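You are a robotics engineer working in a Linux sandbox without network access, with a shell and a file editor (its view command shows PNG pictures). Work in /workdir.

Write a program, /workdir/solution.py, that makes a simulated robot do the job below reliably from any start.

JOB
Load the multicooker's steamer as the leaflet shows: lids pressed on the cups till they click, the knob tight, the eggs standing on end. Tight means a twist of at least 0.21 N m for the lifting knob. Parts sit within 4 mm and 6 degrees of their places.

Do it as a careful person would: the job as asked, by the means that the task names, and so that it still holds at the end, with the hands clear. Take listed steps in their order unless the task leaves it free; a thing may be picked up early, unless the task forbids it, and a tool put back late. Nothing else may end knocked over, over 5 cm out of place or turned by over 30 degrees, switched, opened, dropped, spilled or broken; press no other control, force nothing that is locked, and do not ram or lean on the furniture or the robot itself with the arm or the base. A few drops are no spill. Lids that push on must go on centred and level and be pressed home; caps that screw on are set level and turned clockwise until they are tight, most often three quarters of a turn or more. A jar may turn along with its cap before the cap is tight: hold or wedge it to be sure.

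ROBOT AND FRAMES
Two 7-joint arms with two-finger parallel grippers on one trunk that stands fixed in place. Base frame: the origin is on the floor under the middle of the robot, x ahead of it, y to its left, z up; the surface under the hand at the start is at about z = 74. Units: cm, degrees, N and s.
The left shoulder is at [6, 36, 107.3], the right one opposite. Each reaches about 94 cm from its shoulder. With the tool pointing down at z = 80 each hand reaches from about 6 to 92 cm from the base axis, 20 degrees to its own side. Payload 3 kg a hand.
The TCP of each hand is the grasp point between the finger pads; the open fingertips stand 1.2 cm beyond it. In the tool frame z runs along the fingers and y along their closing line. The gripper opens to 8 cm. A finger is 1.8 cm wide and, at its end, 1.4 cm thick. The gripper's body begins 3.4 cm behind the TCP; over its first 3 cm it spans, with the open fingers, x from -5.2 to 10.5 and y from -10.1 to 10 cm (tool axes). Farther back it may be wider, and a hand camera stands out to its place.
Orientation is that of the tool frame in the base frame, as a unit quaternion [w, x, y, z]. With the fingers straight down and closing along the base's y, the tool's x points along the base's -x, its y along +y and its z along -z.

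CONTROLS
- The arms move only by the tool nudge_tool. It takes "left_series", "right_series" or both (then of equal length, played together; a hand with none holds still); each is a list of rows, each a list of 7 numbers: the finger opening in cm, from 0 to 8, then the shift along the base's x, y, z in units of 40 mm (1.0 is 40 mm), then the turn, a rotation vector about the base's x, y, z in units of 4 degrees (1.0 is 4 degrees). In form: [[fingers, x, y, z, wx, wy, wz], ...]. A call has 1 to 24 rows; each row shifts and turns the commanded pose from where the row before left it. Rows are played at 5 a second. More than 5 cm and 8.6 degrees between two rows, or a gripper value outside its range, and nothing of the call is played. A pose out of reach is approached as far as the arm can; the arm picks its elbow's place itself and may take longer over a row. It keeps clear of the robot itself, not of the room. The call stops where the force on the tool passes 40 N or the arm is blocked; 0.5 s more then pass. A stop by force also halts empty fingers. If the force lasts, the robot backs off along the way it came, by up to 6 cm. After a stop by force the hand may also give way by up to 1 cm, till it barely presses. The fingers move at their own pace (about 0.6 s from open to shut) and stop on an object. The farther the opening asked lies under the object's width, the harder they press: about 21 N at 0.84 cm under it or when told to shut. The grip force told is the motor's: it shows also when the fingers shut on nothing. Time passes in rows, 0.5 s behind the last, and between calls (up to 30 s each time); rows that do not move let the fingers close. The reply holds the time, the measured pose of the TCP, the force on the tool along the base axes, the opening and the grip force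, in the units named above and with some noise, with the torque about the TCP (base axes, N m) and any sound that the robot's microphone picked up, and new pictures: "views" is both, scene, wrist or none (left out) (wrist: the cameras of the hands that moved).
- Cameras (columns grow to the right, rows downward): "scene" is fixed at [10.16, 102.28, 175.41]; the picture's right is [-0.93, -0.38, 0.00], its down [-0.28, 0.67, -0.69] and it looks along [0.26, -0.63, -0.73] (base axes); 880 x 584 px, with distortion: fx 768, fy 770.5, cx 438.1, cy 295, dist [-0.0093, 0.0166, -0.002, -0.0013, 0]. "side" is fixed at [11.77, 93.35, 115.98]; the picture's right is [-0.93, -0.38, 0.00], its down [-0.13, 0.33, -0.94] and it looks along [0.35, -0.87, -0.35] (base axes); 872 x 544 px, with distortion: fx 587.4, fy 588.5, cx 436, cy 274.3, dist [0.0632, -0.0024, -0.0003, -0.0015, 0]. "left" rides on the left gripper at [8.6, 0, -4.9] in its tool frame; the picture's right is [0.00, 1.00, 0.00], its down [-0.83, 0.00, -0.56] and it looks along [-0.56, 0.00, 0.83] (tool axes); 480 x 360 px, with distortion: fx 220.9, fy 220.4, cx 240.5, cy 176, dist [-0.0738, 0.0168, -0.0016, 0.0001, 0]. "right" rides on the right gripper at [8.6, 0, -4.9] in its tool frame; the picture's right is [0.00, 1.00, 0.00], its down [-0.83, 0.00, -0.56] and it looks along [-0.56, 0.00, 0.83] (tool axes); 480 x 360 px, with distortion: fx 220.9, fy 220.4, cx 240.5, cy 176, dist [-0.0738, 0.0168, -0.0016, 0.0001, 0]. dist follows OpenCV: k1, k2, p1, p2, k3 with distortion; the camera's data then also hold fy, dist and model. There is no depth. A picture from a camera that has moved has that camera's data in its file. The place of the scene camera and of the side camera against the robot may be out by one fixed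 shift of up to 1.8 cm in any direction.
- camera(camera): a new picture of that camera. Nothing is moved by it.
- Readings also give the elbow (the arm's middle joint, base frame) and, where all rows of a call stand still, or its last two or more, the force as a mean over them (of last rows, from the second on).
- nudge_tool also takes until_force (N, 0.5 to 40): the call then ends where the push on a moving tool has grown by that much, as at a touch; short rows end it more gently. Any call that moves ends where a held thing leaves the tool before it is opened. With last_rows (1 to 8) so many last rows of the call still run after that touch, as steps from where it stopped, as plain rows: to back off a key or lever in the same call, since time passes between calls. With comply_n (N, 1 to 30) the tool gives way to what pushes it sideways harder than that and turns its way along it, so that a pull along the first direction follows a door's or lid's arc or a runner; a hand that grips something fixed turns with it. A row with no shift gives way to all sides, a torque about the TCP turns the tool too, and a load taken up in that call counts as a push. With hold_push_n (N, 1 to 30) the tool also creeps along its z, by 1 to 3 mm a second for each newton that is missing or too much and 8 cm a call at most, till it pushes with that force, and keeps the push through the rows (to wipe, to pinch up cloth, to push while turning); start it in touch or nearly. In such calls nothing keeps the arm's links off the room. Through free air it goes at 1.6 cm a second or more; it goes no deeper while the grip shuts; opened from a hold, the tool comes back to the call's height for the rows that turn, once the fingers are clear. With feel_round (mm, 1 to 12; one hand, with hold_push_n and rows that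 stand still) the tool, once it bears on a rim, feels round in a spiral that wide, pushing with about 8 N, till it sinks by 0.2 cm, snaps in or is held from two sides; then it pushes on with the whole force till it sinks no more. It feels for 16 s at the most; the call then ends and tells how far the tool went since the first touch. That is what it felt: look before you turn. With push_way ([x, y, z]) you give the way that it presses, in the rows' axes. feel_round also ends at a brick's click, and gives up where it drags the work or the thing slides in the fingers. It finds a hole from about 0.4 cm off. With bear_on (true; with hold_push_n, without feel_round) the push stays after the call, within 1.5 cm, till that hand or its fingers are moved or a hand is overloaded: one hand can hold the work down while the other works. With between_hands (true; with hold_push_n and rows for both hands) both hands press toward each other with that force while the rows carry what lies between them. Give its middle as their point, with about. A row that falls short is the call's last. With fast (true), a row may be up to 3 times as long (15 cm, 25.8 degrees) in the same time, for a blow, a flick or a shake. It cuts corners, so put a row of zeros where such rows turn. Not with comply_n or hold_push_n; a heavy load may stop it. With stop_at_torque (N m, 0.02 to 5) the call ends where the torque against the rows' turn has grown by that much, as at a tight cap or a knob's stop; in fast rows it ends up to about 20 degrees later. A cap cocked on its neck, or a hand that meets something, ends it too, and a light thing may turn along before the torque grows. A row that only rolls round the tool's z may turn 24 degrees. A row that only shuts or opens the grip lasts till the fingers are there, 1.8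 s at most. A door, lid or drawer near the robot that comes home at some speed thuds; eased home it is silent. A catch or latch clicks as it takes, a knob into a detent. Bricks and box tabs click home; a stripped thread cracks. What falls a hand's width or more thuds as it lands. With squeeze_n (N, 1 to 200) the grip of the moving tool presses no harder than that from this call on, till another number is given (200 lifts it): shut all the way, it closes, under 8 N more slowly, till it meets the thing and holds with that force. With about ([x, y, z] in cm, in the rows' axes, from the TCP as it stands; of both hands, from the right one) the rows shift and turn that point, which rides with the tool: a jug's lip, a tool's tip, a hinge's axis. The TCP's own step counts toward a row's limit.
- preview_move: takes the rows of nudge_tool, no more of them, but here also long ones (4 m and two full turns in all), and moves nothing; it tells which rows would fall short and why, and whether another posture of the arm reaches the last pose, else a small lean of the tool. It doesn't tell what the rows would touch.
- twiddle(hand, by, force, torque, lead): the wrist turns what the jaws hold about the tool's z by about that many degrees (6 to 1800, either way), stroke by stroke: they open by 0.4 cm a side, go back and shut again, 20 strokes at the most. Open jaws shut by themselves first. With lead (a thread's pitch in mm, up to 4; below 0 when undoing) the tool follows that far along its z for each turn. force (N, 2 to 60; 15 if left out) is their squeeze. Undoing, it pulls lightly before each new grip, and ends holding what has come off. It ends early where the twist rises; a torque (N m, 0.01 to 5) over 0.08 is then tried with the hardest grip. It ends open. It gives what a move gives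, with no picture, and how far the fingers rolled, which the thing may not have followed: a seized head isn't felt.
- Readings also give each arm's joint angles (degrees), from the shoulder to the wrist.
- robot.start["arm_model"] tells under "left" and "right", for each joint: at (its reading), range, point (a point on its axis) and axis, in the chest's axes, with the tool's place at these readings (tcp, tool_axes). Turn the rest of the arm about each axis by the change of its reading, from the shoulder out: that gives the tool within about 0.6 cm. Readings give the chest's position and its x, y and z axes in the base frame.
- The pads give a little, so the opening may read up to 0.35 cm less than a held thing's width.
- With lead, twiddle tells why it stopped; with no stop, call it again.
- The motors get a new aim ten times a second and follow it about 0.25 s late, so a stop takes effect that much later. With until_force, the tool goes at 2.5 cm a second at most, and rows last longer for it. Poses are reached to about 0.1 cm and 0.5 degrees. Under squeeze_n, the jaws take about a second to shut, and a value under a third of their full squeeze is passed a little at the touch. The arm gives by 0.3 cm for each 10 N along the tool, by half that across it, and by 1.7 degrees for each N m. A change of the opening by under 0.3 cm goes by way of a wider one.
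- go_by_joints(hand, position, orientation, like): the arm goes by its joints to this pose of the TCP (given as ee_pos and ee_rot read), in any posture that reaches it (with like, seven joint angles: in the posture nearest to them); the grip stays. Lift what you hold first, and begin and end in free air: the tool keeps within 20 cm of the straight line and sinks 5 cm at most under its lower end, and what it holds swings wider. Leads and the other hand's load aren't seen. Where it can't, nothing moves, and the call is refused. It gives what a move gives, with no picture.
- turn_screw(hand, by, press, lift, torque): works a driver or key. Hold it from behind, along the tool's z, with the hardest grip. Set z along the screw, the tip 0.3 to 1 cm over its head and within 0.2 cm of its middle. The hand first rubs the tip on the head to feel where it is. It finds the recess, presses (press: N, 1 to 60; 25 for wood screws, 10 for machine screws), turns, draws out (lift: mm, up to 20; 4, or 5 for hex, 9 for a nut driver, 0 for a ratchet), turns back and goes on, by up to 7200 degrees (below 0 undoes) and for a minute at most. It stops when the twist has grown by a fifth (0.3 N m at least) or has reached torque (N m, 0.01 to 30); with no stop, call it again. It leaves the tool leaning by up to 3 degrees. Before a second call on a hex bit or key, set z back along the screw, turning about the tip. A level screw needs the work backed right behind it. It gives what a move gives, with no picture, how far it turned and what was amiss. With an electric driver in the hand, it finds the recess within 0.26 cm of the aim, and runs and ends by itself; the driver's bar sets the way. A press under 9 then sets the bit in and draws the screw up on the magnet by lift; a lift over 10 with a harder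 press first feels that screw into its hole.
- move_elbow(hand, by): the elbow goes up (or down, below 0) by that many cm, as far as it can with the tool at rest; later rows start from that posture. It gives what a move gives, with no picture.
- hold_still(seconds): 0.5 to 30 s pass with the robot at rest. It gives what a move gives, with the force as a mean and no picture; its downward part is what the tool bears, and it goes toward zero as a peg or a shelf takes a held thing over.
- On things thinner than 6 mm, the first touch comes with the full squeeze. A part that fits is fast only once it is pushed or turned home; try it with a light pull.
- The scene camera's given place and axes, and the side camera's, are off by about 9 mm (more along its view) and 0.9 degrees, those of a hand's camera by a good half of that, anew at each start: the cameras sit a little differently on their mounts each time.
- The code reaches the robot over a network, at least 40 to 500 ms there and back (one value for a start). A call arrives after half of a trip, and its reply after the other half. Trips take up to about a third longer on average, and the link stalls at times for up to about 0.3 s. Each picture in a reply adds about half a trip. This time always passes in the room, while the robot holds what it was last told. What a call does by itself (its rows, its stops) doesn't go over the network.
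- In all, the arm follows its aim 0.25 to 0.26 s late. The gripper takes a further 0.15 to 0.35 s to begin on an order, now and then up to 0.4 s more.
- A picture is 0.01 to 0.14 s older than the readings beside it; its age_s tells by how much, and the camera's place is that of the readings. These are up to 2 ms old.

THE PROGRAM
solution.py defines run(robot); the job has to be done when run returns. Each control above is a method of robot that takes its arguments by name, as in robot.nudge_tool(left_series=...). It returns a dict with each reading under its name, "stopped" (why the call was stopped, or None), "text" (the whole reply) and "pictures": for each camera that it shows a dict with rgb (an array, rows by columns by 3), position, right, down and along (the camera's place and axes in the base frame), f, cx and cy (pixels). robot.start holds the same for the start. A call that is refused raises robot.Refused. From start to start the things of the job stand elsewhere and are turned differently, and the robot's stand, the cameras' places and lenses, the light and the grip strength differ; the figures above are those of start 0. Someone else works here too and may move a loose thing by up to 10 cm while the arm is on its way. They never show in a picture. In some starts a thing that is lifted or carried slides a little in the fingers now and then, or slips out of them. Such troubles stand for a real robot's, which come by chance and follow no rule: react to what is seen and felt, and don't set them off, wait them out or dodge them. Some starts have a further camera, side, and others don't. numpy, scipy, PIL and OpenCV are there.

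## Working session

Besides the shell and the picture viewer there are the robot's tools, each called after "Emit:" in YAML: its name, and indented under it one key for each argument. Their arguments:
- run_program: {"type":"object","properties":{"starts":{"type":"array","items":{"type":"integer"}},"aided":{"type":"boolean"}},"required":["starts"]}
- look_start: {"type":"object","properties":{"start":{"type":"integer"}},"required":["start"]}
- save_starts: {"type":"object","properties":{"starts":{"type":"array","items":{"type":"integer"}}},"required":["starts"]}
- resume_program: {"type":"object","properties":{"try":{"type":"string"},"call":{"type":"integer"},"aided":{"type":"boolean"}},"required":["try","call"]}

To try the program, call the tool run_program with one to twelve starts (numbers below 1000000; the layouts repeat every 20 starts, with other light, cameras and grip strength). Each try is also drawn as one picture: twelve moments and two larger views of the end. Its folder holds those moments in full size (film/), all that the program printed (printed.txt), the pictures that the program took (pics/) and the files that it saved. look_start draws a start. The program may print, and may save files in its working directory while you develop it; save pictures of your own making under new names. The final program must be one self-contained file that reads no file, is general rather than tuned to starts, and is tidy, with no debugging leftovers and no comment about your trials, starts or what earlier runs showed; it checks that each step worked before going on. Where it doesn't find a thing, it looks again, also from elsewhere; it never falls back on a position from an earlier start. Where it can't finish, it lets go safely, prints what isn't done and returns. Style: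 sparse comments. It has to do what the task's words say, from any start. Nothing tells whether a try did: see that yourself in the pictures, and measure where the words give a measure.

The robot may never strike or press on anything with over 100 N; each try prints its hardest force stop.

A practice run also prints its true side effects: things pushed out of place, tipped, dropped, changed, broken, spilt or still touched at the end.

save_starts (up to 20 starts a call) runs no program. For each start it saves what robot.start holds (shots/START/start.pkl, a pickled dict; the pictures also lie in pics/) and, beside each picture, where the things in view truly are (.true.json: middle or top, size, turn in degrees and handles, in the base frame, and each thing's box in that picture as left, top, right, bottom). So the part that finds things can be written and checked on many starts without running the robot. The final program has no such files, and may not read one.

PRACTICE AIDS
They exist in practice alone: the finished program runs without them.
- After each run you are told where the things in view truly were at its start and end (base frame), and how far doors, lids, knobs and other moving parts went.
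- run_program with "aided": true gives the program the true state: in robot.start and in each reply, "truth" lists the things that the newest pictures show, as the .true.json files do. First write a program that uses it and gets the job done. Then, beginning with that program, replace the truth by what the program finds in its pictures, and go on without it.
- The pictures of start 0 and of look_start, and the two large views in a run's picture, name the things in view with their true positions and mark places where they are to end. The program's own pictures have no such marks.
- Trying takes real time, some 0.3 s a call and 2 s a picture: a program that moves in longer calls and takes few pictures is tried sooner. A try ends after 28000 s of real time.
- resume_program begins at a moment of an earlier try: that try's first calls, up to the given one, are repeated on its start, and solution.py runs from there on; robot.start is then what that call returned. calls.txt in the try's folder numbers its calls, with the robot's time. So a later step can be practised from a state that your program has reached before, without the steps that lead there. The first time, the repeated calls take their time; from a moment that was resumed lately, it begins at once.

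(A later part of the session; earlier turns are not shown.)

```bash
cd /workdir && cat src/a_head.py src/b_vision.py
```

```text
"""Loads the two-tier steamer: cups, lids, sleeve, rack, knob, eggs. Lengths in cm, angles in degrees."""
from collections import namedtuple
from functools import cached_property
from itertools import product

import cv2
import numpy as np
from scipy import ndimage
from scipy.optimize import least_squares
from scipy.spatial.transform import Rotation

UP = np.array([0., 0., 1.])


def unit(v):
    return v / (np.linalg.norm(v, axis=-1, keepdims=True) + 1e-12)


def norm(v):
    return float(np.linalg.norm(v))


def wrap(angle, period=360):
    return (angle + period / 2) % period - period / 2


def bearing(v):
    return float(np.degrees(np.arctan2(v[1], v[0])))


def polar(radius, angle, z=0.):
    a = np.radians(angle)
    return np.stack(np.broadcast_arrays(radius * np.cos(a), radius * np.sin(a), z), -1)


def turn(vector):
    return Rotation.from_rotvec(np.radians(vector)).as_matrix()


def turn_of(R):
    return np.degrees(Rotation.from_matrix(R).as_rotvec())


def spin(yaw):
    return turn(UP * yaw)


def tool(yaw, pitch=0.):
    """Fingers down; a positive pitch points them back under the camera."""
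    return spin(yaw) @ turn([0, pitch, 0]) @ np.diag([-1., 1., -1.])


def yaw_of(R):
    return bearing(R[:, 1]) - 90


# ---------------------------------------------------------------- the parts

SEATS = polar(5.6, 45 + 90 * np.arange(4), .4)
DOTS = (SEATS[:, None] + np.vstack([[0, 0, 0], polar(1.4, 45 * np.arange(8))])).reshape(-1, 3)
HOLES = polar(6.2, 60 * np.arange(6))
EGG_RADII, EGG_MIDDLE, EGG_TAPER = np.array([2.18, 2.18, 2.84]), np.array([0, 0, 2.84]), .105
SYMMETRY = {'base': 90, 'rack': 60}

# Stacked cylinders (radius, from, to), measured from the foot.
SOLIDS = {
    'base': [(9.2, 0, 1.6), (.65, 1.6, 10.2), (.25, 10.2, 11.4)],
    'cup': [(2.65, 0, 4.2)],
    'lid': [(2.33, 0, .5), (2.75, .5, .8), (.8, .8, 2.3)],
    'sleeve': [(1.25, 0, 6.8)],
    'rack': [(9., 0, .4), (1.4, .4, 2.)],
    'knob': [(.87, 0, 2.8), (1.55, 2.8, 4.1), (1.3, 4.1, 4.4)],
    'egg': [(1.2, 0, 5.68), (1.6, .5, 5.35), (1.95, 1.1, 4.9), (2.19, 1.9, 4.3)],
    'cell': [(3.4, 0, 2.1)],
}
# Circular edges (x, y, z, radius, face); face is 1 on a top, -1 on a bottom, 0 on a wall.
RINGS = {
    'base': [(0, 0, 1.6, 9.2, 1)] + [(x, y, 1.6, 2.75, 1) for x, y, _ in SEATS],
    'cup': [(0, 0, 4.18, 2.65, 1), (0, 0, 4.16, 2.34, 1), (0, 0, 3.44, 2.64, 0), (0, 0, .29, 2.62, -1)],
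    'lid': [(0, 0, .78, 2.75, 1), (0, 0, .5, 2.75, -1), (0, 0, 2.3, .76, 1)],
    'sleeve': [(0, 0, 6.8, 1.25, 1), (0, 0, 6.8, .85, 1), (0, 0, 0, 1.25, -1)],
    'rack': [(0, 0, .4, 9., 1), (0, 0, 2., 1.42, 1)] + [(x, y, .4, 1.78, 1) for x, y, _ in HOLES],
    'knob': [(0, 0, 4.4, 1.3, 1), (0, 0, 2.85, 1.56, -1), (0, 0, 1.15, .78, 0), (0, 0, 0, .87, -1)],
}
SIDES = {
    'base': [(.65, 1.6, 10.2)],
    'cup': [(2.62, .5, 4.2)],
    'lid': [(.82, .9, 2.2)],
    'sleeve': [(1.25, 0, 6.8)],
    'rack': [],
    'knob': [(.8, 1.1, 2.3), (1.55, 2.85, 4.1)],
}
# Redness and blueness against the table's, and their spread.
TINTS = {
    'base': (-.16, .17, .1), 'rack': (-.16, .17, .1), 'knob': (-.16, .17, .1), 'sleeve': (-.14, .15, .1),
    'cup': (.11, -.29, .11), 'lid': (-.8, .13, .3), 'egg': (.11, -.13, .07),
    'tray': (-.3, .27, .07), 'leaflet': (-.16, .15, .08),
}
# Where that colour shows: a circle's radius and height.
SWATCHES = {'base': (8.8, 1.6), 'rack': (3.2, .4), 'cup': (.8, 3.7), 'lid': (1.9, .8), 'sleeve': (.5, 3.4),
            'knob': (.7, 3.4), 'egg': (1., 2.85)}


def egg_shell(directions):
    """Maps the unit sphere to an egg that stands on its pointed end."""
    return directions * EGG_RADII * (1 + directions[:, 2:] * [EGG_TAPER, EGG_TAPER, 0]) + EGG_MIDDLE


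class Thing:
    def __init__(self, kind, p, R=np.eye(3), load=()):
        self.kind, self.p, self.R, self.load = kind, np.array(p, float), R, list(load)
        self.score = 0.

    def world(self, local):
        return self.p + np.asarray(local, float) @ self.R.T

    def local(self, points):
        return (points - self.p) @ self.R

    def carrying(self, other):
        """Takes a thing from this one's frame to the robot's."""
        return Thing(other.kind, self.world(other.p), self.R @ other.R)

    def relative(self, other):
        return Thing(other.kind, self.local(other.p), self.R.T @ other.R)

    def parts(self):
        return [Thing(self.kind, self.p, self.R)] + [self.carrying(thing) for thing in self.load]

    @property
    def height(self):
        return max(top for _, _, top in SOLIDS[self.kind])

    @property
    def radius(self):
        return max(r for r, _, _ in SOLIDS[self.kind])

    @property
    def middle(self):
        return self.world(UP * self.height / 2)

    @property
    def tilt(self):
        return float(np.degrees(np.arccos(np.clip(self.R[2, 2], -1, 1))))

    def moved(self, shift, rotation=(0, 0, 0)):
        Q = turn(rotation)
        return Thing(self.kind, self.middle + shift + Q @ (self.p - self.middle), Q @ self.R, self.load)

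    def swatch(self):
        radius, z = SWATCHES[self.kind]
        return self.world(polar(radius, np.arange(0, 360, 45), z))

    def own_edges(self, eye, spacing):
        e = self.local(eye)
        if self.kind == 'egg':
            e = (e - EGG_MIDDLE) / EGG_RADII
            a = unit(np.cross(e, [.31, .95, .03]))
            b = unit(np.cross(e, a))
            c = polar(1, np.linspace(0, 360, int(15 / spacing), endpoint=False))
            P = self.world(egg_shell(e / (e @ e) + np.sqrt(max(1 - 1 / (e @ e), 0)) * (c[:, :1] * a + c[:, 1:2] * b)))
            return P, unit(np.roll(P, 1, 0) - np.roll(P, -1, 0))
        P, T = [], []
        for x, y, z, r, face in RINGS[self.kind]:
            out = polar(1, np.linspace(0, 360, max(6, int(6.3 * r / spacing)), endpoint=False))
            out = out[(out @ (e - [x, y, z]) > r) | (face * (e[2] - z) > 0)]
            P.append(out * r + [x, y, z])
            T.append(np.cross(UP, out))
        for r, low, high in SIDES[self.kind]:
            if norm(e[:2]) > 1.5 * r:
                z = np.arange(low + spacing / 2, high, spacing)
                for sign in (-1, 1):
                    P.append(polar(r, bearing(e) + sign * np.degrees(np.arccos(r / norm(e[:2]))), z))
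                    T.append(np.tile(UP, (len(z), 1)))
        return self.world(np.vstack(P)), np.vstack(T) @ self.R.T

    def outline(self, eye, spacing, others=()):
        """Points and tangents of the edges in sight from eye."""
        parts, found = self.parts(), []
        for part in parts:
            P, T = part.own_edges(eye, spacing)
            seen = np.ones(len(P), bool) if part.kind == 'egg' else ~part.hides(P, eye, -.15)
            for other in parts + list(others):
                if other is not part:
                    seen &= ~other.hides(P, eye, -.02)
            found.append((P[seen], T[seen]))
        return tuple(np.vstack(a) for a in zip(*found))

    def hides(self, points, eye, margin):
        a = self.local(points)
        d = self.local(eye) - a
        dd, ad = (d[:, :2] ** 2).sum(1) + 1e-9, (a[:, :2] * d[:, :2]).sum(1)
        hidden = np.zeros(len(a), bool)
        for r, low, high in SOLIDS[self.kind]:
            root = np.sqrt(np.maximum(ad ** 2 - dd * ((a[:, :2] ** 2).sum(1) - (r + margin) ** 2), 0))
            slab = (np.array([[low - margin], [high + margin]]) - a[:, 2]) / (d[:, 2] + 1e-9)
            enter = np.maximum(np.maximum((-ad - root) / dd, slab.min(0)), 0)
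            hidden |= np.minimum(np.minimum((-ad + root) / dd, slab.max(0)), 1) > enter + 1e-6
        return hidden

    def columns(self):
        """Upright cylinders (x, y, radius, top) that cover the thing."""
        lean, found = np.sin(np.radians(self.tilt)), []
        for r, low, high in SOLIDS[self.kind]:
            for z in np.linspace(high, low, 1 + int(2 * (high - low) * lean)):
                x, y, level = self.world(UP * z)
                found.append((x, y, max(r, .7), level + r * lean))
        return np.array(found)

    def skin(self):
        return self.world(np.vstack([polar(r, np.linspace(0, 360, 8 + int(5 * r)), z)
                                     for r, low, high in SOLIDS[self.kind] for z in (low, high)]))


# ---------------------------------------------------------------- seeing

CAMERA_AT = np.array([8.6, 0, -4.86])
CAMERA_AXES = Rotation.from_matrix([[0, -.8263, -.5632], [1, 0, 0], [0, -.5632, .8263]]).as_matrix()


def grid(xs, ys, zs):
    return np.stack(np.meshgrid(xs, ys, zs, indexing='ij'), -1).reshape(-1, 3).astype(float)


def sample(image, uv):
    flat = np.ascontiguousarray(uv, np.float32).reshape(len(uv), -1, 2)
    return cv2.remap(image, flat, None, cv2.INTER_LINEAR).reshape(uv.shape[:-1] + image.shape[2:])


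class View:
    """A wrist picture. mount: the camera's shift and turn on its holder; wood: the table's colour in it."""

    def __init__(self, reply, side, mount, wood):
        picture = reply['pictures'][side]
        self.reply, self.side, self.wood, self.likenesses = reply, side, wood, {}
        self.focal = np.float32([picture['f'], picture.get('fy', picture['f'])])
        self.centre = np.float32([picture['cx'], picture['cy']])
        self.dist = [float(k) for k in picture.get('dist', np.zeros(5))]
        axes = Rotation.from_matrix(np.array([picture[k] for k in ('right', 'down', 'along')]).T).as_matrix()
        self.tool = Thing('tool', reply[side + '_ee_pos'], axes @ CAMERA_AXES.T)
        self.eye, self.R = self.tool.world(CAMERA_AT) + axes @ mount[:3], axes @ turn(mount[3:])

    def project(self, points):
        q = (points - self.eye.astype(points.dtype)) @ self.R.astype(points.dtype)
        depth = np.maximum(q[..., 2], .4 * np.hypot(q[..., 0], q[..., 1]) + .01)
        x, y = q[..., 0] / depth, q[..., 1] / depth
        k1, k2, p1, p2, k3 = self.dist
        rr = x * x + y * y
        gain = 1 + rr * (k1 + rr * (k2 + rr * k3)) + 2 * (p1 * y + p2 * x)
        return np.stack([x * gain + p2 * rr, y * gain + p1 * rr], -1) * self.focal + self.centre

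    def pixel(self, point):
        return norm(point - self.eye) / float(self.focal[0])

    @cached_property
    def rgb(self):
        return self.reply['pictures'][self.side]['rgb'].astype(np.float32)

    @cached_property
    def clear(self):
        """1 where neither the border nor a finger is in the way."""
        mask = np.zeros(self.rgb.shape[:2], np.float32)
        mask[3:-8, 3:-3] = 1
        half = self.reply[self.side + '_finger_gap'] / 2
        for sign in (-1, 1):
            cuts = [grid((-x, x), (sign * (half + inner), sign * (half + outer)), [z]) for x, inner, outer, z in
                    ((1, -.1, 1.5, 1.25), (1.1, -.1, 1.7, -.7), (1.2, .6, 2.8, -2.4), (1.3, .2, 2.9, -3.6))]
            for a, b in zip(cuts, cuts[1:]):
                uv = self.project(self.tool.world(np.vstack([a, b])))
                cv2.fillConvexPoly(mask, cv2.convexHull(uv.round().astype(np.int32)), 0)
        return mask

    @cached_property
    def colour(self):
        """Log brightness, redness and blueness."""
        light = np.log(cv2.GaussianBlur(self.rgb, (0, 0), .7) + 6).mean(2)
        r, g, b = np.log(cv2.GaussianBlur(self.rgb, (0, 0), 1) + 25).transpose(2, 0, 1)
        return np.dstack([light, r - g, b - g])

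    @cached_property
    def edges(self):
        """Edge direction as a doubled angle, scaled by how distinct the edge is, and the clear mask."""
        image = self.colour * np.float32([1, 2, 2])
        gx, gy = (cv2.Sobel(image, -1, a, 1 - a, scale=1 / 8) for a in (1, 0))
        power = (gx * gx + gy * gy).sum(2) + .05 ** 2
        field = np.dstack([(gx * gx - gy * gy).sum(2) / power, 2 * (gx * gy).sum(2) / power, np.ones_like(power)])
        return field * self.clear[..., None]

    def likeness(self, kind):
        """How much each pixel has the kind's colour, and the clear mask."""
        if kind not in self.likenesses:
            light, red, blue = (self.colour - self.wood).transpose(2, 0, 1)
            u, v, spread = TINTS[kind]
            like = np.exp(-.5 * ((red - u) ** 2 + (blue - v) ** 2) / spread ** 2)
            if kind in ('sleeve', 'knob'):
                like = np.maximum(like * np.clip(1.5 - 3 * light, 0, 1), np.clip(-1 - 2 * light, 0, 1))
            self.likenesses[kind] = np.dstack([like * self.clear, self.clear]).astype(np.float32)
        return self.likenesses[kind]

    def contour(self, thing, others=(), spacing=None):
        """The thing's edge points in sight, with their pixels and the edge normals there."""
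        P, T = thing.outline(self.eye, spacing or max(2.5 * self.pixel(thing.middle), thing.radius / 25), others)
        uv = self.project(P)
        return P, uv, unit(self.project(P + .01 * T) - uv)[:, ::-1] * [1, -1]


def doubled(n):
    return np.stack([n[:, 0] ** 2 - n[:, 1] ** 2, 2 * n[:, 0] * n[:, 1]], -1)


def tint(kind, views, points):
    """How much the points of each row have the kind's colour."""
    total = sum(sample(view.likeness(kind), view.project(points)).mean(1) for view in views)
    return total[:, 0] / np.maximum(total[:, 1], .3)


def agreement(thing, views, others=()):
    """How well the pictures show the thing's edges: near 0 for nothing, near 1 for all."""
    total = count = whole = 0
    for view in views:
        P, uv, n = view.contour(thing, others)
        if len(P):
            e = sample(view.edges, uv)
            total, count, whole = total + (e[:, :2] * doubled(n)).sum(), count + e[:, 2].sum(), max(whole, len(P))
    return float(total / max(count + .1 * whole, .5 * whole, 1))


def scan(template, views, centre, span, count):
    """The best places for a thing of this height and attitude within span of centre."""
    low, high, side, z = centre[:2] - span, centre[:2] + span, 24, template.middle[2]
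    step = 1.8 * min(view.pixel(np.r_[centre[:2], z]) for view in views)
    step = min(step, .32)
    xs, ys = (a + step * np.arange(side * int((b - a) / step / side + 1)) for a, b in zip(low, high))
    score = np.zeros((len(xs), len(ys)))
    offsets = grid(*[(np.arange(side) - (side - 1) / 2) * step] * 2, [0]).astype(np.float32)
    fields = [cv2.GaussianBlur(view.edges, (0, 0), .8) for view in views]
    for i in range(0, len(xs), side):
        for j in range(0, len(ys), side):
            here = template.moved(np.array([xs[i:i + side].mean(), ys[j:j + side].mean(), z]) - template.middle)
            colour = tint(here.kind, views, offsets[:, None] + here.swatch().astype(np.float32))
            likely = np.nonzero(colour > .25)[0]
            if not len(likely):
                continue
            total, seen = np.zeros((2, side * side))
            for view, field in zip(views, fields):
                if sample(view.clear, view.project(here.middle + offsets[::25])).any() or here.radius > 5:
                    P, _, n = view.contour(here, spacing=.2 + here.radius / 7)
                    e = sample(field, view.project(offsets[likely, None] + P.astype(np.float32)))
                    total[likely] += (e[..., :2] * doubled(n)).sum(2).mean(1)
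                    seen[likely] += e[..., 2].mean(1)
            block = total / np.maximum(seen + .3, 1) * np.minimum(2 * colour, 1)
            score[i:i + side, j:j + side] = block.reshape(side, side)
    i, j = np.nonzero((score == ndimage.maximum_filter(score, int(2.5 / step) | 1)) & (score > .08))
    best = np.argsort(-score[i, j])[:count]
    return [template.moved(np.array([xs[i[k]], ys[j[k]], z]) - template.middle) for k in best]


def edge_offsets(view, uv, n, reach):
    """For each pixel the distance along n to the most likely edge, and a weight."""
    t = np.arange(-reach - 2, reach + 2.01, .25)
    path = uv[:, None] + t[None, :, None] * n[:, None]
    along = n[:, None, ::-1] * [1, -1]
    profile = sum(sample(view.rgb, path + k * along) for k in (-1, 0, 1)) / 3
    slope = np.linalg.norm(ndimage.gaussian_filter1d(profile, 2.4, axis=1, order=1), axis=2) * 4
    contrast = slope / (ndimage.gaussian_filter1d(profile.mean(2), 4, axis=1) + 10)
    peak = np.zeros(slope.shape, bool)
    peak[:, 1:-1] = (slope[:, 1:-1] > slope[:, :-2]) & (slope[:, 1:-1] >= slope[:, 2:])
    strength = contrast ** 2 / (contrast ** 2 + .12 ** 2)
    merit = peak * (np.abs(t) <= reach) * strength * np.exp(-.5 * (t / reach) ** 2)
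    rows, k = np.arange(len(uv)), merit.argmax(1).clip(1, len(t) - 2)
    a, b, c = (slope[rows, k + d] for d in (-1, 0, 1))
    offset = t[k] + .125 * np.clip((c - a) / np.maximum(2 * b - a - c, 1e-6), -1, 1)
    return offset, (merit[rows, k] > 0) * strength[rows, k] * (sample(view.clear, path[:, 8:-8:4]).min(1) > .99)


def fit(thing, views, slack, others=(), frame=np.eye(3), reaches=(3, 2, 1.5, 1.5)):
    """Lays the thing's edges on the pictures'. slack: how far it may be off, along and about frame's axes."""
    slack, x, now = np.array(slack, float), np.zeros(6), thing
    for reach in reaches:
        rows, misses, weights = [np.zeros((0, 6))], [[]], [[]]
        for view in views:
            P, uv, n = view.contour(now, others)
            if len(P):
                offset, weight = edge_offsets(view, uv, n, reach)
                pull = np.stack([((view.project(P + .01 * axis) - uv) * n).sum(1) / .01 for axis in frame.T], 1)
                rows.append(np.c_[pull, np.radians(np.cross((P - now.middle) @ frame, pull))] * slack)
                misses.append(offset)
                weights.append(weight / 4)
        J, miss, weight = np.vstack(rows), np.concatenate(misses), np.concatenate(weights)
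        step = np.zeros(6)
        for width in np.geomspace(reach, .6, 6):
            w = weight / (1 + ((miss - J @ step) / width) ** 2)
            step = np.linalg.solve(J.T @ (J * w[:, None]) + np.eye(6), J.T @ (miss * w) - x)
        x += step
        now = thing.moved(frame @ (x * slack)[:3], frame @ (x * slack)[3:])
    now.score = agreement(now, views, others)
    return now


def best_of(things, views, others=()):
    return max(things, key=lambda thing: agreement(thing, views, others))


def flat_map(kind, views, z):
    """The kind's colour on a level plane, one cell a centimetre from x = 10, y = -80."""
    points = grid(np.arange(10, 121), np.arange(-80, 81), [z])
    return tint(kind, views, points[:, None]).reshape(111, 161).astype(np.float32)


def find_patch(image, yaws, inside, outside):
    """Place and yaw at which a flat map is high on the points inside and low on those outside."""
    best = (.15, None, None)
    for yaw in yaws:
        kernel = np.zeros((61, 61), np.float32)
        for points, sign in ((inside, 1), (outside, -1)):
            i, j, _ = ((points @ spin(yaw).T).round().astype(int) + 30).T
            np.add.at(kernel, (i, j), sign / len(points))
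        score = cv2.filter2D(image, -1, kernel, borderType=cv2.BORDER_CONSTANT)
        i, j = np.unravel_index(score.argmax(), score.shape)
        if score[i, j] > best[0]:
            best = (score[i, j], np.array([i + 10., j - 80., 0]), yaw)
    return best[1:]


def find_tray(views, table):
    area = grid(np.arange(-12.25, 12.3, .5), np.arange(-8.75, 8.8, .5), [0])
    within = (np.abs(area[:, :2]) < [10.3, 6.9]).all(1)
    p, yaw = find_patch(flat_map('tray', views, table + 2), range(0, 180, 3), area[within], area[~within])
    return None if p is None else Thing('tray', p + UP * table, spin(yaw))


def find_leaflet(views, table):
    area = grid(np.arange(-2.75, 3, .5), np.arange(-23.75, 24, .5), [0])
    within = (area[:, 0] >= 0) & (np.abs(area[:, 1]) < 21)
    p, yaw = find_patch(flat_map('leaflet', views, table + .7), range(-60, 61, 2), area[within], area[~within])
    return None if p is None else Thing('leaflet', p + UP * table, spin(yaw))


def dark_dots(view, size):
    light = view.colour[..., 0]
    blob = cv2.GaussianBlur(light, (0, 0), 1.2 * size) - cv2.GaussianBlur(light, (0, 0), .55 * size)
    y, x = np.nonzero((blob == ndimage.maximum_filter(blob, 5)) & (blob > .07) & (view.clear > 0))

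    def top(a, b, c):
        return (c - a) / (2 * np.maximum(2 * b - a - c, 1e-6))
    return np.c_[x + top(blob[y, x - 1], blob[y, x], blob[y, x + 1]),
                 y + top(blob[y - 1, x], blob[y, x], blob[y + 1, x])]


def pair_dots(expected, seen, search, tolerance):
    offsets = seen[None] - expected[:, None]
    shifts = np.vstack([[0, 0], offsets[np.linalg.norm(offsets, axis=2) < search]])
    apart = max((np.linalg.norm(offsets - shift, axis=2) for shift in shifts),
                key=lambda d: np.clip(1 - (d.min(1) / tolerance) ** 2, 0, 1).sum())
    near = apart.min(1) < tolerance
    return near, seen[apart.argmin(1)[near]]


def calibrate(views, base, base_slack):
    """The camera's mounting error and the base's pose, from the drain holes. Also tells whether they fit."""
    def unpack(x):
        return [View(v.reply, v.side, x[:6], v.wood) for v in views], base.moved(x[6:9], UP * x[9])

    def misses(x):
        cameras, at = unpack(x)
        return np.concatenate([(camera.project(at.world(DOTS[near])) - seen).ravel()
                               for camera, (near, seen) in zip(cameras, pairs)] + [.2 * x / slack])

    slack, x = np.r_[[.5] * 3, [.6] * 3, np.array([1, 1, 1, 3]) * base_slack], np.zeros(10)
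    dots = [np.vstack([[-99, -99], dark_dots(view, .28 / view.pixel(base.p))]) for view in views]
    for search, tolerance in ((28, 3.5), (12, 2.5), (0, 1.5), (0, 1)):
        cameras, at = unpack(x)
        pairs = [pair_dots(c.project(at.world(DOTS)), d, search, tolerance) for c, d in zip(cameras, dots)]
        x = least_squares(misses, x, loss='cauchy', f_scale=tolerance / 3).x
    good = np.median([near.sum() for near, _ in pairs]) >= 16 and np.median(np.abs(misses(x))) < .25
    return x[:6], unpack(x)[1], good


def hexagon_agreement(base, views):
    """How well the post shows a hexagon with a corner on the base's x axis."""
    corners = polar(.69, 60 * np.arange(7), 10.1)
    along = np.repeat(np.diff(corners, axis=0), 5, 0)
    P = base.world(np.repeat(corners[:6], 5, 0) + along * np.tile(np.linspace(.15, .85, 5), 6)[:, None])
    total = 0
    for view in views:
        uv = view.project(P)
        n = unit(view.project(P + .01 * along @ base.R.T) - uv)[:, ::-1] * [1, -1]
        total += (sample(view.edges, uv)[:, :2] * doubled(n)).sum(1).mean()
    return total
```

```bash
cd /workdir && cat src/c_motion.py
```

```text
# ---------------------------------------------------------------- moving

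class Mishap(Exception):
    """A step went wrong and may be tried again."""


def pose(p, R):
    return Thing('tool', p, R)


def raised(at, height):
    return Thing(at.kind, at.p + UP * height, at.R, at.load)


def backed(at, distance):
    """A tool pose drawn back upward, square to the fingers' closing line."""
    return pose(at.p + distance * unit(UP - at.R[:, 1] * at.R[2, 1]), at.R)


def angle_between(a, b):
    return norm(turn_of(a.R @ b.R.T))


def block(xs, ys, behind):
    points = grid(*[np.linspace(a, b, 2 + int(b - a)) for a, b in (xs, ys, behind)])
    shell = ((points == points.min(0)) | (points == points.max(0)))[:, :2].any(1) | (points[:, 2] == behind[0])
    return np.unique(points[shell], axis=0) * [1, 1, -1]


HOUSING = np.vstack([block((-2.9, 2.9), (-10.1, 10.1), (3.4, 3.4)), block((-2.9, 2.9), (-10.1, 10.1), (7, 7))[::3],
                     block((-5.3, -2.7), (-1.6, 1.6), (4.5, 7)), block((7.3, 10.7), (-1.7, 1.7), (4.9, 7.5)),
                     *[polar(5.5, np.arange(0, 360, 20), -behind) for behind in (11, 16, 22)]])


def gripper(opening, held=None):
    """Points on the surface of the hand and of what it holds, in the tool frame."""
    fingers = [grid(np.array([-1, 0, 1]) * np.interp(h, [.5, 2.3], [.9, 1.1]),
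                    np.outer([-1, 1], opening / 2 + np.array([0, .5, 1]) * np.interp(h, [.5, 2.3], [1.4, 2.6])), [-h])
               for h in np.linspace(-1.25, 3, 8)]
    return np.vstack(fingers + [HOUSING] + ([held.skin()] if held else []))


def columns_near(points, columns):
    nearest = np.clip(columns[:, :2], points[:, :2].min(0), points[:, :2].max(0))
    return columns[np.abs(columns[:, :2] - nearest).max(1) < columns[:, 2] + 3]


def offsets_to(points, columns):
    """Each point's distance from each column's wall, and its height over the column's top."""
    aside = np.hypot(points[:, :1] - columns[:, 0], points[:, 1:2] - columns[:, 1]) - columns[:, 2]
    return aside, points[:, 2:] - columns[:, 3]


def clearances(points, columns):
    """The points' distance, up to 3, from each obstacle. columns: x, y, radius, top and the obstacle's number."""
    gaps, near = np.full(int(columns[-1, 4]) + 1, 3.), columns_near(points, columns)
    aside, above = offsets_to(points[points[:, 2] < near[:, 3].max(initial=0) + 3], near)
    np.minimum.at(gaps, near[:, 4].astype(int), np.hypot(np.maximum(aside, 0), np.maximum(above, 0)).min(0, initial=3))
    return gaps


class Hand:
    def __init__(self, robot, side):
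        self.robot, self.side, self.sign = robot, side, 1 if side == 'left' else -1
        self.shoulder = np.array([6., 36. * self.sign, 107.3])
        self.opening, self.sounds = 8., ''
        self.held = self.dropped = None
        self.mount, self.wood = np.zeros(6), np.zeros(3, np.float32)
        self.read(robot.start)

    def read(self, reply):
        w, x, y, z = reply[self.side + '_ee_rot']
        self.at = pose(reply[self.side + '_ee_pos'], Rotation.from_quat([x, y, z, w]).as_matrix())
        self.gap, self.joints, self.reply = reply[self.side + '_finger_gap'], reply[self.side + '_joint angles'], reply
        self.sounds += str(reply.get('heard') or '')

    def call(self, control, **arguments):
        """Returns why the call was stopped, if it was."""
        try:
            self.read(getattr(self.robot, control)(**arguments))
        except self.robot.Refused as refusal:
            raise Mishap('a move was refused (%s)' % refusal)
        stop = self.reply['stopped'] or ''
        if self.held and ('left the tool' in stop or self.gap < GRIPS[self.held.kind].width * .6):
            self.dropped, self.held = self.load(), None
            raise Mishap('the %s slipped out of the fingers' % self.dropped.kind)
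        return stop

    def load(self):
        return self.at.carrying(self.held)

    def heading(self, at):
        """The tool's yaw, counted so that the wrist's stop is never crossed."""
        middle = bearing(at.p - self.shoulder) - 45 * self.sign
        return middle + wrap(yaw_of(at.R) - middle)

    def strain(self, at):
        """How awkward a pose is for the arm; infinite out of reach."""
        wrist = at.local(self.shoulder) + [0, 0, 20.7]
        span = np.hypot(wrist[2], norm(wrist[:2]) - 8.8)
        twist = (self.heading(at) - bearing(at.p - self.shoulder)) * self.sign
        if not (19.5 < span < 71 and -190 < twist < 100):
            return np.inf
        across = max(-self.sign * at.p[1], 0)
        return (max(span - 66, 27 - span, 0) / 3) ** 2 + ((twist + 10) / 90) ** 2 + (across / 20) ** 2

    def between(self, a, b, fractions):
        """Poses on the way from a to b; the way bends round the shoulder."""
        first, last = self.heading(a), self.heading(b)
        lean = spin(-first) @ a.R
        change = turn_of(spin(-last) @ b.R @ lean.T)
        nearest = min(norm((a.p - self.shoulder)[:2]), norm((b.p - self.shoulder)[:2]), 34)
        poses = []
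        for t in fractions:
            p = a.p + t * (b.p - a.p)
            out = (p - self.shoulder) * [1, 1, 0]
            poses.append(pose(p + unit(out) * max(nearest - norm(out), 0),
                              spin(first + t * (last - first)) @ turn(t * change) @ lean))
        return poses

    def eased(self, a, b):
        t = np.linspace(0, 1, 21)
        rows = np.array(self.rows(self.between(a, b, t), a))
        shifts, turns = np.linalg.norm(rows[:, 1:4], axis=1), np.linalg.norm(rows[:, 4:], axis=1)
        time = np.cumsum(np.maximum(shifts / (.45 if self.held else 1), turns / 1.85))
        s = np.linspace(0, 1, 3 + int(1.5 * time[-1]))[1:]
        return self.between(a, b, np.interp(s * s * (3 - 2 * s) * time[-1], time, t)) if time[-1] > .005 else []

    def rows(self, poses, start=None):
        return [[float(x) for x in (self.opening, *(b.p - a.p) / 4, *turn_of(b.R @ a.R.T) / 4)]
                for a, b in zip([start or self.at] + poses, poses)]

    def follow(self, poses, **options):
        """Plays the poses, one a row; tells whether it got through without a stop."""
        rows = self.rows(poses)
        return not any(self.call('nudge_tool', **{self.side + '_series': rows[k:k + 24]}, **options)
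                       for k in range(0, len(rows), 24))

    def rest(self, rows, **options):
        self.follow([self.at] * rows, **options)

    def look(self):
        self.rest(1, views='wrist')
        return View(self.reply, self.side, self.mount, self.wood)

    def move(self, *stops):
        poses = [p for a, b in zip((self.at,) + stops, stops) for p in self.eased(a, b)]
        if poses and not self.follow(poses + [stops[-1]]):
            raise Mishap('the %s arm was stopped on its way' % self.side)

    def settle(self, target, within):
        for _ in range(4):
            if norm((target.p - self.at.p) * [1, 1, .5]) < within and angle_between(target, self.at) < 8 * within:
                break
            self.move(target)

    def reaches(self, *stops):
        fractions = np.linspace(0, 1, 1 + 24 // len(stops))[1:]
        poses = [p for a, b in zip((self.at,) + stops, stops) for p in self.between(a, b, fractions)]
        try:
            return 'fall short' not in self.robot.preview_move(**{self.side + '_series': self.rows(poses)})['text']
        except self.robot.Refused:
            return True

    def take_posture(self, joints):
        self.call('go_by_joints', hand=self.side, position=self.reply[self.side + '_ee_pos'],
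                  orientation=self.reply[self.side + '_ee_rot'], like=joints)

    def creep(self, target, force, step):
        """Goes straight to target until the push grows by force; tells whether it got there."""
        count = 1 + int(norm(target.p - self.at.p) / step + angle_between(target, self.at) / 4)
        return self.follow(self.between(self.at, target, np.arange(1, count + 1) / count), until_force=force)

    def lower(self, target, force, step, enough=.15):
        """Creeps down to target, past mere grazes; tells how far over it the tool ends."""
        for attempt in range(5):
            before = self.at.p[2]
            arrived = self.creep(target, force, step)
            if arrived or self.at.p[2] - target.p[2] < enough or (attempt and before - self.at.p[2] < .15):
                break
            step = min(step, .15)
        return self.at.p[2] - target.p[2]

    def nestle(self, floor):
        """Pushes down lightly and gives way sideways, till the held part has centred itself."""
        for attempt in range(4):
            before = self.at.p[2]
            self.rest(8, hold_push_n=4, comply_n=1, push_way=[0, 0, -1])
            if before - self.at.p[2] < .1 or self.at.p[2] < floor:
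                break

    def feel_round(self):
        self.rest(3, hold_push_n=8, feel_round=3, push_way=[0, 0, -1])

    def set_fingers(self, opening, squeeze=200):
        self.opening = opening
        self.rest(2, squeeze_n=squeeze)

    def twiddle(self, angle, calls, **options):
        """Turns a screw cap till something stops it, and unwinds the open hand afterwards."""
        start = self.at
        any(self.call('twiddle', hand=self.side, by=angle, force=15, lead=float(np.sign(angle)), **options)
            for _ in range(calls))
        self.opening = max(self.gap, 4.8)
        self.rest(1)
        rough = self.sign * (self.joints[6] - self.joints[0] - self.joints[2])
        back = self.heading(start) - rough - wrap(yaw_of(self.at.R) - rough)
        self.follow([pose(self.at.p, spin(a) @ self.at.R) for a in np.linspace(0, back, 2 + int(abs(back) / 8))])
```

```bash
cd /workdir && sed -n 1,420p src/d_job.py
```

```text
# ---------------------------------------------------------------- the job

# height: of the TCP over the foot; ledge: what the fingertips must stay over; play: of the fingers on the way down.
Grip = namedtuple('Grip', 'height ledge width play squeeze')
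GRIPS = {
    'cup': Grip(3.7, 0, 5.3, 2.1, 15),
    'lid': Grip(2.2, .8, 1.62, 2.4, 200),
    'sleeve': Grip(6.2, 0, 2.45, 2.4, 200),
    'rack': Grip(1.85, .4, 2.8, 2.2, 200),
    'knob': Grip(3.7, 0, 3.1, 2.1, 200),
    'egg': Grip(3.4, 0, 4.35, 1.7, 10),
}
COUNTS = {'rack': 1, 'cup': 4, 'lid': 4, 'egg': 6, 'sleeve': 1, 'knob': 1}
# How far over its place a part first meets the steamer.
ENTRY = {'cup': 1.2, 'lid': .5, 'sleeve': 9.8, 'rack': 3., 'knob': 1., 'egg': 1.45}
TRAY_FLOOR, TRAY_TOP = .67, 2.
TABLE = np.array([57., 3, 0]), np.array([42, 67])
SURVEYS = [
    [((40, 44, 0, 20), (40, -14, 0, 20)), ((40, 14, 0, 20), (40, -44, 0, 20)),
     ((60, 14, 0, 8), (60, -42, 0, 8)), ((60, 42, 0, 8), (60, -14, 0, 8))],
    [((66, 30, 0, 0), (64, -28, 0, 0)), ((50, 56, 20, 15), (52, -2, 20, 15)),
     ((34, 56, 20, 28), (32, -4, 20, 28)), ((32, 28, -20, 30), (32, -28, -20, 30)),
     ((50, 0, -20, 15), (46, -56, -20, 15))],
]
Plan = namedtuple('Plan', 'cost hand thing grasp goal release')


def attitudes(tilts, step, end=360):
    return [spin(yaw) @ turn([0, tilt, 0]) for tilt in tilts for yaw in range(0, end, step)]


FALLEN = {'egg': attitudes([85, 40], 30), 'sleeve': attitudes([90], 12, 180), 'knob': attitudes([90, 72], 15),
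          'cup': attitudes([90], 15)}


def width(held):
    """How far apart the fingers are on a thing that is given in the tool's frame."""
    along = held.R[1, 2] ** 2
    return float(np.sqrt(GRIPS[held.kind].width ** 2 * (1 - along) + held.height ** 2 * along))


def opening(held):
    return min(width(held) + GRIPS[held.kind].play, 8.)


def resting(kind, R, level):
    thing = Thing(kind, [0, 0, 0], R)
    lowest = thing.middle[2] - norm(R[2] * EGG_RADII) if kind == 'egg' else thing.skin()[:, 2].min()
    return raised(thing, level - lowest)


def overlap(a, b):
    apart = a.middle - b.middle
    return norm(apart[:2]) < .75 * (a.radius + b.radius) and abs(apart[2]) < .4 * (a.height + b.height)


class Job:
    def __init__(self, robot):
        self.robot = robot
        self.hands = [Hand(robot, side) for side in ('left', 'right')]
        self.table = 74.
        self.base = self.tray = self.leaflet = None
        self.loose, self.vacated, self.broken, self.tight = [], [], [], False

    # ------------------------------------------------------------ room to move

    def things(self):
        return self.loose + (self.base.parts() if self.base else [])

    def obstacles(self, without=()):
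        found = [thing.columns() for thing in self.things() if thing not in without] + [[[0, 0, 1, 0]]]
        if self.tray:
            p = self.tray.world(grid(np.linspace(-8.7, 8.7, 7), np.linspace(-5.3, 5.3, 5), [TRAY_TOP]))
            found.append(np.insert(p, 2, 2.3, axis=1))
        if self.leaflet:
            p = grid(np.arange(0, 18, 2), np.linspace(-21, 21, 22), [0])
            p[:, 2] = np.minimum(1.73 * (p[:, 0] + 1.5), 28)
            found.append(np.insert(self.leaflet.world(p), 2, 1.6, axis=1))
        return np.vstack([np.insert(np.array(columns, float), 4, k, axis=1) for k, columns in enumerate(found)])

    def crowding(self, at, body, obstacles):
        points = at.world(body)
        if points[:, 2].min() < self.table + .2:
            return np.inf
        gaps = clearances(points, obstacles)
        return np.inf if gaps.min() < .1 else float((.3 * np.maximum(2.5 - gaps, 0) ** 2 / (gaps + .1)).sum())

    def course(self, hand, corners, body, obstacles):
        """Stops that lead over the corners, and the way's length weighted by its height."""
        poses, bends = corners[:1], []
        for a, b in zip(corners, corners[1:]):
            count = 2 + int(norm((b.p - a.p)[:2]) / 1.5 + abs(hand.heading(b) - hand.heading(a)) / 8)
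            poses += hand.between(a, b, np.arange(1, count + 1) / count)
            bends.append(poses[-1])
        start, end, levels = corners[0], corners[-1], []
        beside, over, floor = (1.4, 1.8, 0) if hand.held else (2, 2.5, 5 * (norm((end.p - start.p)[:2]) > 6))
        for at in poses:
            points = at.world(body)
            aside, above = offsets_to(points, columns_near(points, obstacles))
            room = above[aside < beside].min(initial=points[:, 2].min() - self.table - floor)
            levels.append(max(at.p[2] + over - room, min(start.p[2], end.p[2])))
        levels = np.minimum(np.maximum.accumulate(levels), np.maximum.accumulate(levels[::-1])[::-1])
        low, top = levels.min() if hand.held else levels.max(), levels.max()
        levels = np.minimum(low + 2.5 * np.ceil((np.maximum(levels[:-1], levels[1:]) - low) / 2.5 - .1).clip(0), top)
        stops = [raised(start, max(levels[0] - start.p[2], 0))]
        for at, before, after in zip(poses[1:], levels, levels[1:]):
            if before != after or at in bends:
                stops += [raised(at, before - at.p[2]), raised(at, after - at.p[2])]
        stops += [raised(end, max(levels[-1] - end.p[2], 0)), end]
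        return stops, np.linalg.norm(np.diff([at.p[:2] for at in poses], axis=0), axis=1) @ (levels - self.table - 3) ** 2

    def way(self, hand, end, gap):
        """An empty hand goes up, across and down. A load stays low, and goes round tall things rather than over."""
        body, obstacles = gripper(max(hand.gap, gap), hand.held), self.obstacles()
        options, across = [[hand.at, end]], np.cross(UP, end.p - hand.at.p)
        if hand.held and norm(across) > 10:
            for at, shift in product(hand.between(hand.at, end, [.5, .85]), (-14, -7, 7, 14)):
                corner = pose(at.p + shift * unit(across), at.R)
                if hand.strain(raised(corner, 5)) < 3 and (np.abs(corner.p - TABLE[0])[:2] < TABLE[1] - 10).all():
                    options.append([hand.at, corner, end])
        return min((self.course(hand, corners, body, obstacles) for corners in options), key=lambda found: found[1])[0]

    def park(self, hand):
        """Takes an arm out of the other's way, and untwists its shoulder."""
        bay = pose(hand.shoulder + [26, 22 * hand.sign, -3], tool(40 * hand.sign))
        if norm(hand.at.p - bay.p) > 5:
            hand.move(*self.way(hand, bay, hand.opening))
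        if abs(hand.joints[2]) > 25 and norm(hand.at.p - bay.p) < 5 and not hand.held:
            hand.take_posture([-40, -37, 0, 158, 0, 58, 0])

    def other(self, hand):
        return self.hands[hand is self.hands[0]]

    def travel(self, hand, end, gap=0.):
        self.park(self.other(hand))
        over, *rest = self.way(hand, end, gap)
        if gap != hand.opening and not hand.held:
            hand.move(over)
            hand.opening = gap
        hand.move(over, *rest)
        if norm(hand.at.p - end.p) > 2:
            raise Mishap('the %s arm fell short' % hand.side)

    # ------------------------------------------------------------ looking

    def viewpoint(self, hand, target, distance, yaw, pitch, aside, drawback):
        """The free pose nearest to the one asked from which the hand's camera sees target, and its cost."""
        body, obstacles, options, best = gripper(8, hand.held), self.obstacles(), [], (np.inf, None)
        for more_yaw, more_pitch, farther in grid(np.arange(-100, 101, 20), [0, -10, 10, 20, -20, -35, 35], [0, 3, 7, 14]):
            R = tool(bearing(target - hand.shoulder) + yaw + more_yaw, pitch + more_pitch)
            at = pose(target - R @ (CAMERA_AXES @ [aside, 0, distance + farther] + CAMERA_AT), R)
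            if -36 < pitch + more_pitch < 46:
                options.append((abs(more_yaw) / 40 + abs(more_pitch) / 15 + farther / 4 + hand.strain(at) / 2, at))
        for cost, at in sorted(options, key=lambda option: option[0]):
            if cost >= best[0]:
                break
            cost, points = cost + drawback(at.world(CAMERA_AT)), at.world(body)
            if cost < best[0] and points[:, 2].min() > self.table + 9 and clearances(points, obstacles).min() > 2:
                best = cost, at
        return best

    def look_at(self, target, distance, yaw=0, pitch=10, aside=0, hand=None, drawback=lambda eye: 0):
        hand = hand or next((h for h in self.hands if h.held and h.held.kind != 'rack'), None)
        hands = [hand] if hand else [h for h in self.hands if not h.held]
        options = [(*self.viewpoint(h, target, distance, yaw, pitch, aside, drawback), h) for h in hands]
        _, at, hand = min(options, key=lambda option: option[0] + norm(option[2].at.p - target) / 20)
        if at is None:
            return []
        self.travel(hand, at, 8.)
        return [hand.look()]

    def look_round(self, thing):
        """Two low views of a thing, as clear as can be had and about square to each other."""
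        views, others = [], [t for t in self.neighbours(thing) if not (t.kind == thing.kind and overlap(t, thing))]

        def drawback(eye):
            hidden = 1 - len(thing.outline(eye, .5, others)[0]) / len(thing.outline(eye, .5)[0])
            ways = [unit((p - thing.middle)[:2]) for p in [eye] + [view.eye for view in views]]
            return 10 * hidden + sum(8 * (way @ ways[0]) ** 2 for way in ways[1:])

        for yaw in (45, -45):
            views += self.look_at(thing.middle, 14, yaw, -20, drawback=drawback)
        return views

    def survey(self, stations):
        views = []
        for hand in self.hands:
            hand.opening = 8.
            hand.move(raised(hand.at, max(self.table + 30 - hand.at.p[2], 0)))
        for station in stations:
            series = {}
            for hand, (x, y, yaw, pitch) in zip(self.hands, station):
                series[hand.side + '_series'] = hand.rows(hand.eased(hand.at, pose([x, y, self.table + 32], tool(yaw, pitch))))
            count = max(map(len, series.values())) + 2
            series = {name: rows + [[8.] + [0.] * 6] * (count - len(rows)) for name, rows in series.items()}
            for k in range(0, count, 24):
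                reply = self.robot.nudge_tool(**{name: rows[k:k + 24] for name, rows in series.items()},
                                              views='wrist' if k + 24 >= count else 'none')
            for hand in self.hands:
                hand.read(reply)
                views.append(View(reply, hand.side, hand.mount, hand.wood))
        return views

    def renewed(self, views):
        return [View(v.reply, v.side, h.mount, h.wood) for v in views for h in self.hands if h.side == v.side]

    def neighbours(self, thing):
        """What may hide a part of the thing."""
        near = [t for t in self.things() if t is not thing and norm(t.middle - thing.middle) < thing.radius + t.radius + 8]
        if thing.kind == 'base':
            return [t for t in near if t in self.loose]
        in_tray = thing.kind == 'egg' and thing.tilt < 45 and abs(thing.p[2] - self.table - TRAY_FLOOR) < .3
        return near + [Thing('cell', [*thing.p[:2], self.table])] * int(in_tray)

    def steady(self, thing):
        """Whether it stands upright on the table or in the tray."""
        levels = self.table + np.array([0, TRAY_FLOOR] if thing.kind == 'egg' else [0])
        return thing.tilt < .01 and np.abs(levels - thing.p[2]).min() < .01

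    def refine(self, thing, views, others=None, slack=.5):
        others = self.neighbours(thing) if others is None else others
        yaw = 4 * slack if thing.kind in SYMMETRY else 0
        reaches = (6, 4, 2.5, 1.5, 1.5) if min(view.pixel(thing.middle) for view in views) < .09 else (3, 2, 1.5, 1.5)
        if self.steady(thing):
            return fit(thing, views, [slack, slack, 0, 0, 0, yaw], others, reaches=reaches)
        return fit(thing, views, [slack] * 3 + [40 * slack] * 2 + [yaw], others, thing.R, reaches + (1.5, 1.5))

    def merit(self, thing):
        return thing.score + .04 * self.steady(thing)

    def locate(self, kind, views, centre, span, count=1, fallen=False, without=None):
        """Things of a kind that the views show and that aren't known yet, the best seen first."""
        known = [t for t in self.things() if t is not without]
        levels = [0, TRAY_FLOOR] if kind == 'egg' else [0]
        templates = [resting(kind, np.eye(3), self.table + level) for level in levels]
        if fallen:
            levels = {0} | {round(t.world(UP * SOLIDS[t.kind][0][2])[2] - self.table, 1) for t in known
                            if t.kind in SYMMETRY and norm((t.p - centre)[:2]) < 20}
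            if kind == 'egg' and self.tray and norm((self.tray.p - centre)[:2]) < 20:
                levels |= {TRAY_TOP}
            templates += [resting(kind, R, self.table + level) for R in [np.eye(3)] + FALLEN.get(kind, [])
                          for level in levels if level or R[2, 2] < 1]
        found = []
        for template in templates:
            for thing in scan(template, views, centre, span, count + 4 if self.steady(template) else 2):
                if kind in SYMMETRY:
                    thing = best_of([thing.moved(0, UP * yaw) for yaw in range(0, SYMMETRY[kind], 4)], views)
                if not any(overlap(thing, t) and (t.kind == kind or t.radius < 5 or self.steady(thing)) for t in known):
                    found.append(self.refine(thing, views, [t for t in self.neighbours(thing) if t is not without]))
        chosen = []
        for thing in sorted(found, key=self.merit, reverse=True):
            if self.shows(thing, views) and not any(overlap(thing, other) for other in chosen):
                chosen.append(thing)
        return chosen[:count]

    def shows(self, thing, views):
        colour = tint(thing.kind, views, thing.swatch()[None])[0]
        return thing.score > .42 and colour > .3 or thing.score > .6 and colour > .05

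    def loaded(self, kind):
        return sum(t.kind == kind for t in self.base.load) if self.base else 0

    def missing(self, kind):
        return COUNTS[kind] - self.broken.count(kind) - self.loaded(kind) - sum(t.kind == kind for t in self.loose)

    def take_stock(self, views, kinds):
        for fallen in (False, True):
            for kind in kinds:
                if self.missing(kind) > 0:
                    self.loose += self.locate(kind, views, *TABLE, self.missing(kind), fallen)

    def explore(self):
        views = []
        for stations in SURVEYS:
            views += self.survey(stations)
            area = grid(np.arange(30, 70), np.arange(-35, 45), [self.table])
            for hand in self.hands:
                hand.wood = np.median(np.vstack([sample(v.colour, v.project(area))[sample(v.clear, v.project(area)) > .99]
                                                 for v in views if v.side == hand.side]), 0)
            views = self.renewed(views)
            self.leaflet, self.tray = find_leaflet(views, self.table), find_tray(views, self.table)
            bases = [base for hand in self.hands
                     for base in self.locate('base', [v for v in views if v.side == hand.side], *TABLE)]
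            if bases:
                break
        else:
            raise Mishap('the steamer base was not found')
        self.base = max(bases, key=lambda base: base.score)
        self.calibrate()
        views = self.renewed(views)
        self.leaflet, self.tray = find_leaflet(views, self.table), find_tray(views, self.table)
        self.take_stock(views, COUNTS)
        if any(self.missing(kind) for kind in COUNTS):
            self.take_stock(views + self.survey(SURVEYS[1]), COUNTS)

    def review(self):
        """Goes over the table again, as things may have been moved."""
        views = self.survey(SURVEYS[0])
        self.loose = [seen for seen in (self.refine(thing, views) for thing in self.loose) if self.shows(seen, views)]
        self.take_stock(views, COUNTS)

    def calibrate(self):
        """Finds each camera's mounting error, the table's height and the way the hexagonal post is turned."""
        first = min(self.hands, key=lambda hand: norm(hand.shoulder - self.base.p))
        for hand in sorted(self.hands, key=lambda hand: hand is not first):
            for _ in range(3):
                views = [view for station in ((22, -50, 0, 7), (24, 0, -10, 0), (22, 50, 0, -7), (21, 20, 32, 0))
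                         for view in self.look_at(self.base.p, *station, hand=hand)]
                mount, base, good = calibrate(views, self.base, 1 if hand is first else .01)
                if not good:
                    mount, base, good = calibrate(views, self.base, 1)
                if good:
                    break
                self.find_base()
            else:
                raise Mishap('the %s camera could not be calibrated' % hand.side)
            hand.mount, self.base, self.table = mount, base, base.p[2]
            if hand is first:
                overhead = self.renewed(views[-1:]) + self.look_at(base.world(UP * 10), 12, -20, 32, hand=hand)
                self.base = max((base, base.moved(0, UP * 90)), key=lambda b: hexagon_agreement(b, overhead))

    def find_base(self):
        for yaw in (0, 50, -50):
            views = self.look_at(self.base.p, 34, yaw, 20)
            others = [hand.load() for hand in self.hands if hand.held]
            turned = [self.base.moved(0, UP * angle) for angle in (0, -15, 15, -30, 30)] if views else []
            found = [fit(best_of([t.moved(0, UP * angle) for angle in range(-8, 9, 4)], views, others), views,
                         [.5, .5, 0, 0, 0, 3], others) for base in turned for t in scan(base, views, base.p, 14, 2)]
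            if found and max(base.score for base in found) > .42:
                self.base = max(found, key=lambda base: base.score)
                return
        raise Mishap('the steamer base was not found again')

    def follow_base(self, view, others):
        """Updates the steamer's pose; tells whether the view shows it about where it was."""
        shifted, turned = (fit(self.base, [view], [.3, .3, 0, 0, 0, yaw], others, reaches=(6, 4, 2.5, 1.5, 1.5))
                           for yaw in (0, 2))
        base = turned if angle_between(turned, self.base) > 2.5 else shifted
        if base.score > .35 and (base is turned or norm(base.p - self.base.p) > .05):
            self.base = base
        return base.score > .35

    def search(self, kind, near):
        """Looks for a part that is not where it was, first close by, then over the whole table."""
        views = []
        for distance, yaw, pitch in ((24, 0, 20), (26, 50, 5), (36, -50, 15)):
            views += self.look_at(np.r_[near[:2], self.table + 2], distance, yaw, pitch)
            if len(views) > 1:
                found = self.locate(kind, views, near, distance - 10, fallen=True)
                found += [self.examine(self.base.carrying(place), views) for place in self.places() if place.kind == kind]
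                found = [thing for thing in found if self.shows(thing, views)]
                if found:
                    best = max(found, key=self.merit)
                    close = [] if self.steady(best) else self.look_round(best)
                    best = self.scrutinise(best, close) if close else best
                    if self.shows(best, close or views):
                        return self.loose.append(best)
        for stations in SURVEYS:
            views += self.survey(stations)
            self.take_stock(views, [kind])
            if not self.missing(kind):
                return

    def scrutinise(self, thing, views):
        """Weighs all the ways in which the thing may stand or lie about there."""
        rivals = self.locate(thing.kind, views, thing.middle, 3.5, fallen=True, without=thing)
        return max([self.refine(thing, views)] + rivals, key=self.merit)

    def replace(self, thing, seen):
        self.loose[self.loose.index(thing)] = seen
        return seen

    def spot(self, thing, views):
        """The thing where the views show it now, even if it was moved."""
        seen = self.scrutinise(thing, views) if len(views) > 1 else self.refine(thing, views)
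        if not (self.shows(seen, views) or seen.score > .3 and norm(seen.middle - thing.middle) < .3):
            found = self.locate(thing.kind, views[-1:], thing.middle, 12, without=thing)
            if not found:
                self.loose.remove(thing)
                self.search(thing.kind, thing.middle)
                raise Mishap('the %s was not where it had been' % thing.kind)
            seen = found[0]
        return self.replace(thing, seen)

    # ------------------------------------------------------------ planning

    def grasp_on(self, thing, R):
        grip, tips, axis = GRIPS[thing.kind], grid([-.9, .9], [0], [1.25]) @ R.T, thing.R[:, 2]
        height = max(grip.height, grip.ledge + .15 - (tips @ axis).min())
        at = pose(thing.world(UP * height) if abs(R[:, 1] @ axis) < .4 else thing.middle, R)
        floor = thing.middle[2] - thing.radius if thing.tilt > 45 else self.table
        return raised(at, max(floor + .35 - at.p[2] - tips[:, 2].min(), 0))

    def grips(self, thing, goal):
        """Groups of tool attitudes for taking the thing, each with a cost for how far it is from the plain grip."""
        kind, heading = thing.kind, bearing(thing.R[:, 2])
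        if goal.tilt > 45:
            slants = (0, 30, -30, 60, -60, 90) if kind == 'egg' else (0, 90)
            return [(abs(slant) / 15 + abs(pitch) / 12, [tool(heading + slant + flip, pitch)])
                    for slant, flip, pitch in product(slants, (0, 180), (0, 12, -12, 24, -24))]
        if kind == 'knob' and goal.p[2] > self.table + 1:
            pitches = [0]
        elif thing.tilt > 20:
            pitches = range(-55, 56, 5)
        else:
            pitches = [0, 8, -8, 15, -15] + ([] if kind == 'rack' else [22, -22, 30, -30])
        # The rack's hub has twelve flats, and turns in the fingers unless it is held by two of them.
        frame = thing.R if kind == 'rack' else spin(heading) @ turn([0, thing.tilt, 0])
        groups = [range(15, 360, 60), range(45, 360, 60)] if kind == 'rack' else [range(0, 360, 10)]
        return [(abs(pitch) / 12 + (pitch / 25) ** 2, [frame @ tool(yaw, pitch) for yaw in yaws])
                for pitch, yaws in product(pitches, groups)]

    def release_pose(self, held, goal, angle):
        """The tool's pose that has the held thing at goal, turned by angle about its axis."""
        R = goal.R @ spin(angle) @ held.R.T
        at = pose(goal.p - R @ held.p, R)
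        if held.kind == 'sleeve' and goal.p[2] > self.table + 1:
            return raised(at, max(self.table + 11.9 - 3.4 / max(-R[2, 2], .85) - at.p[2], 0))
        return at
```

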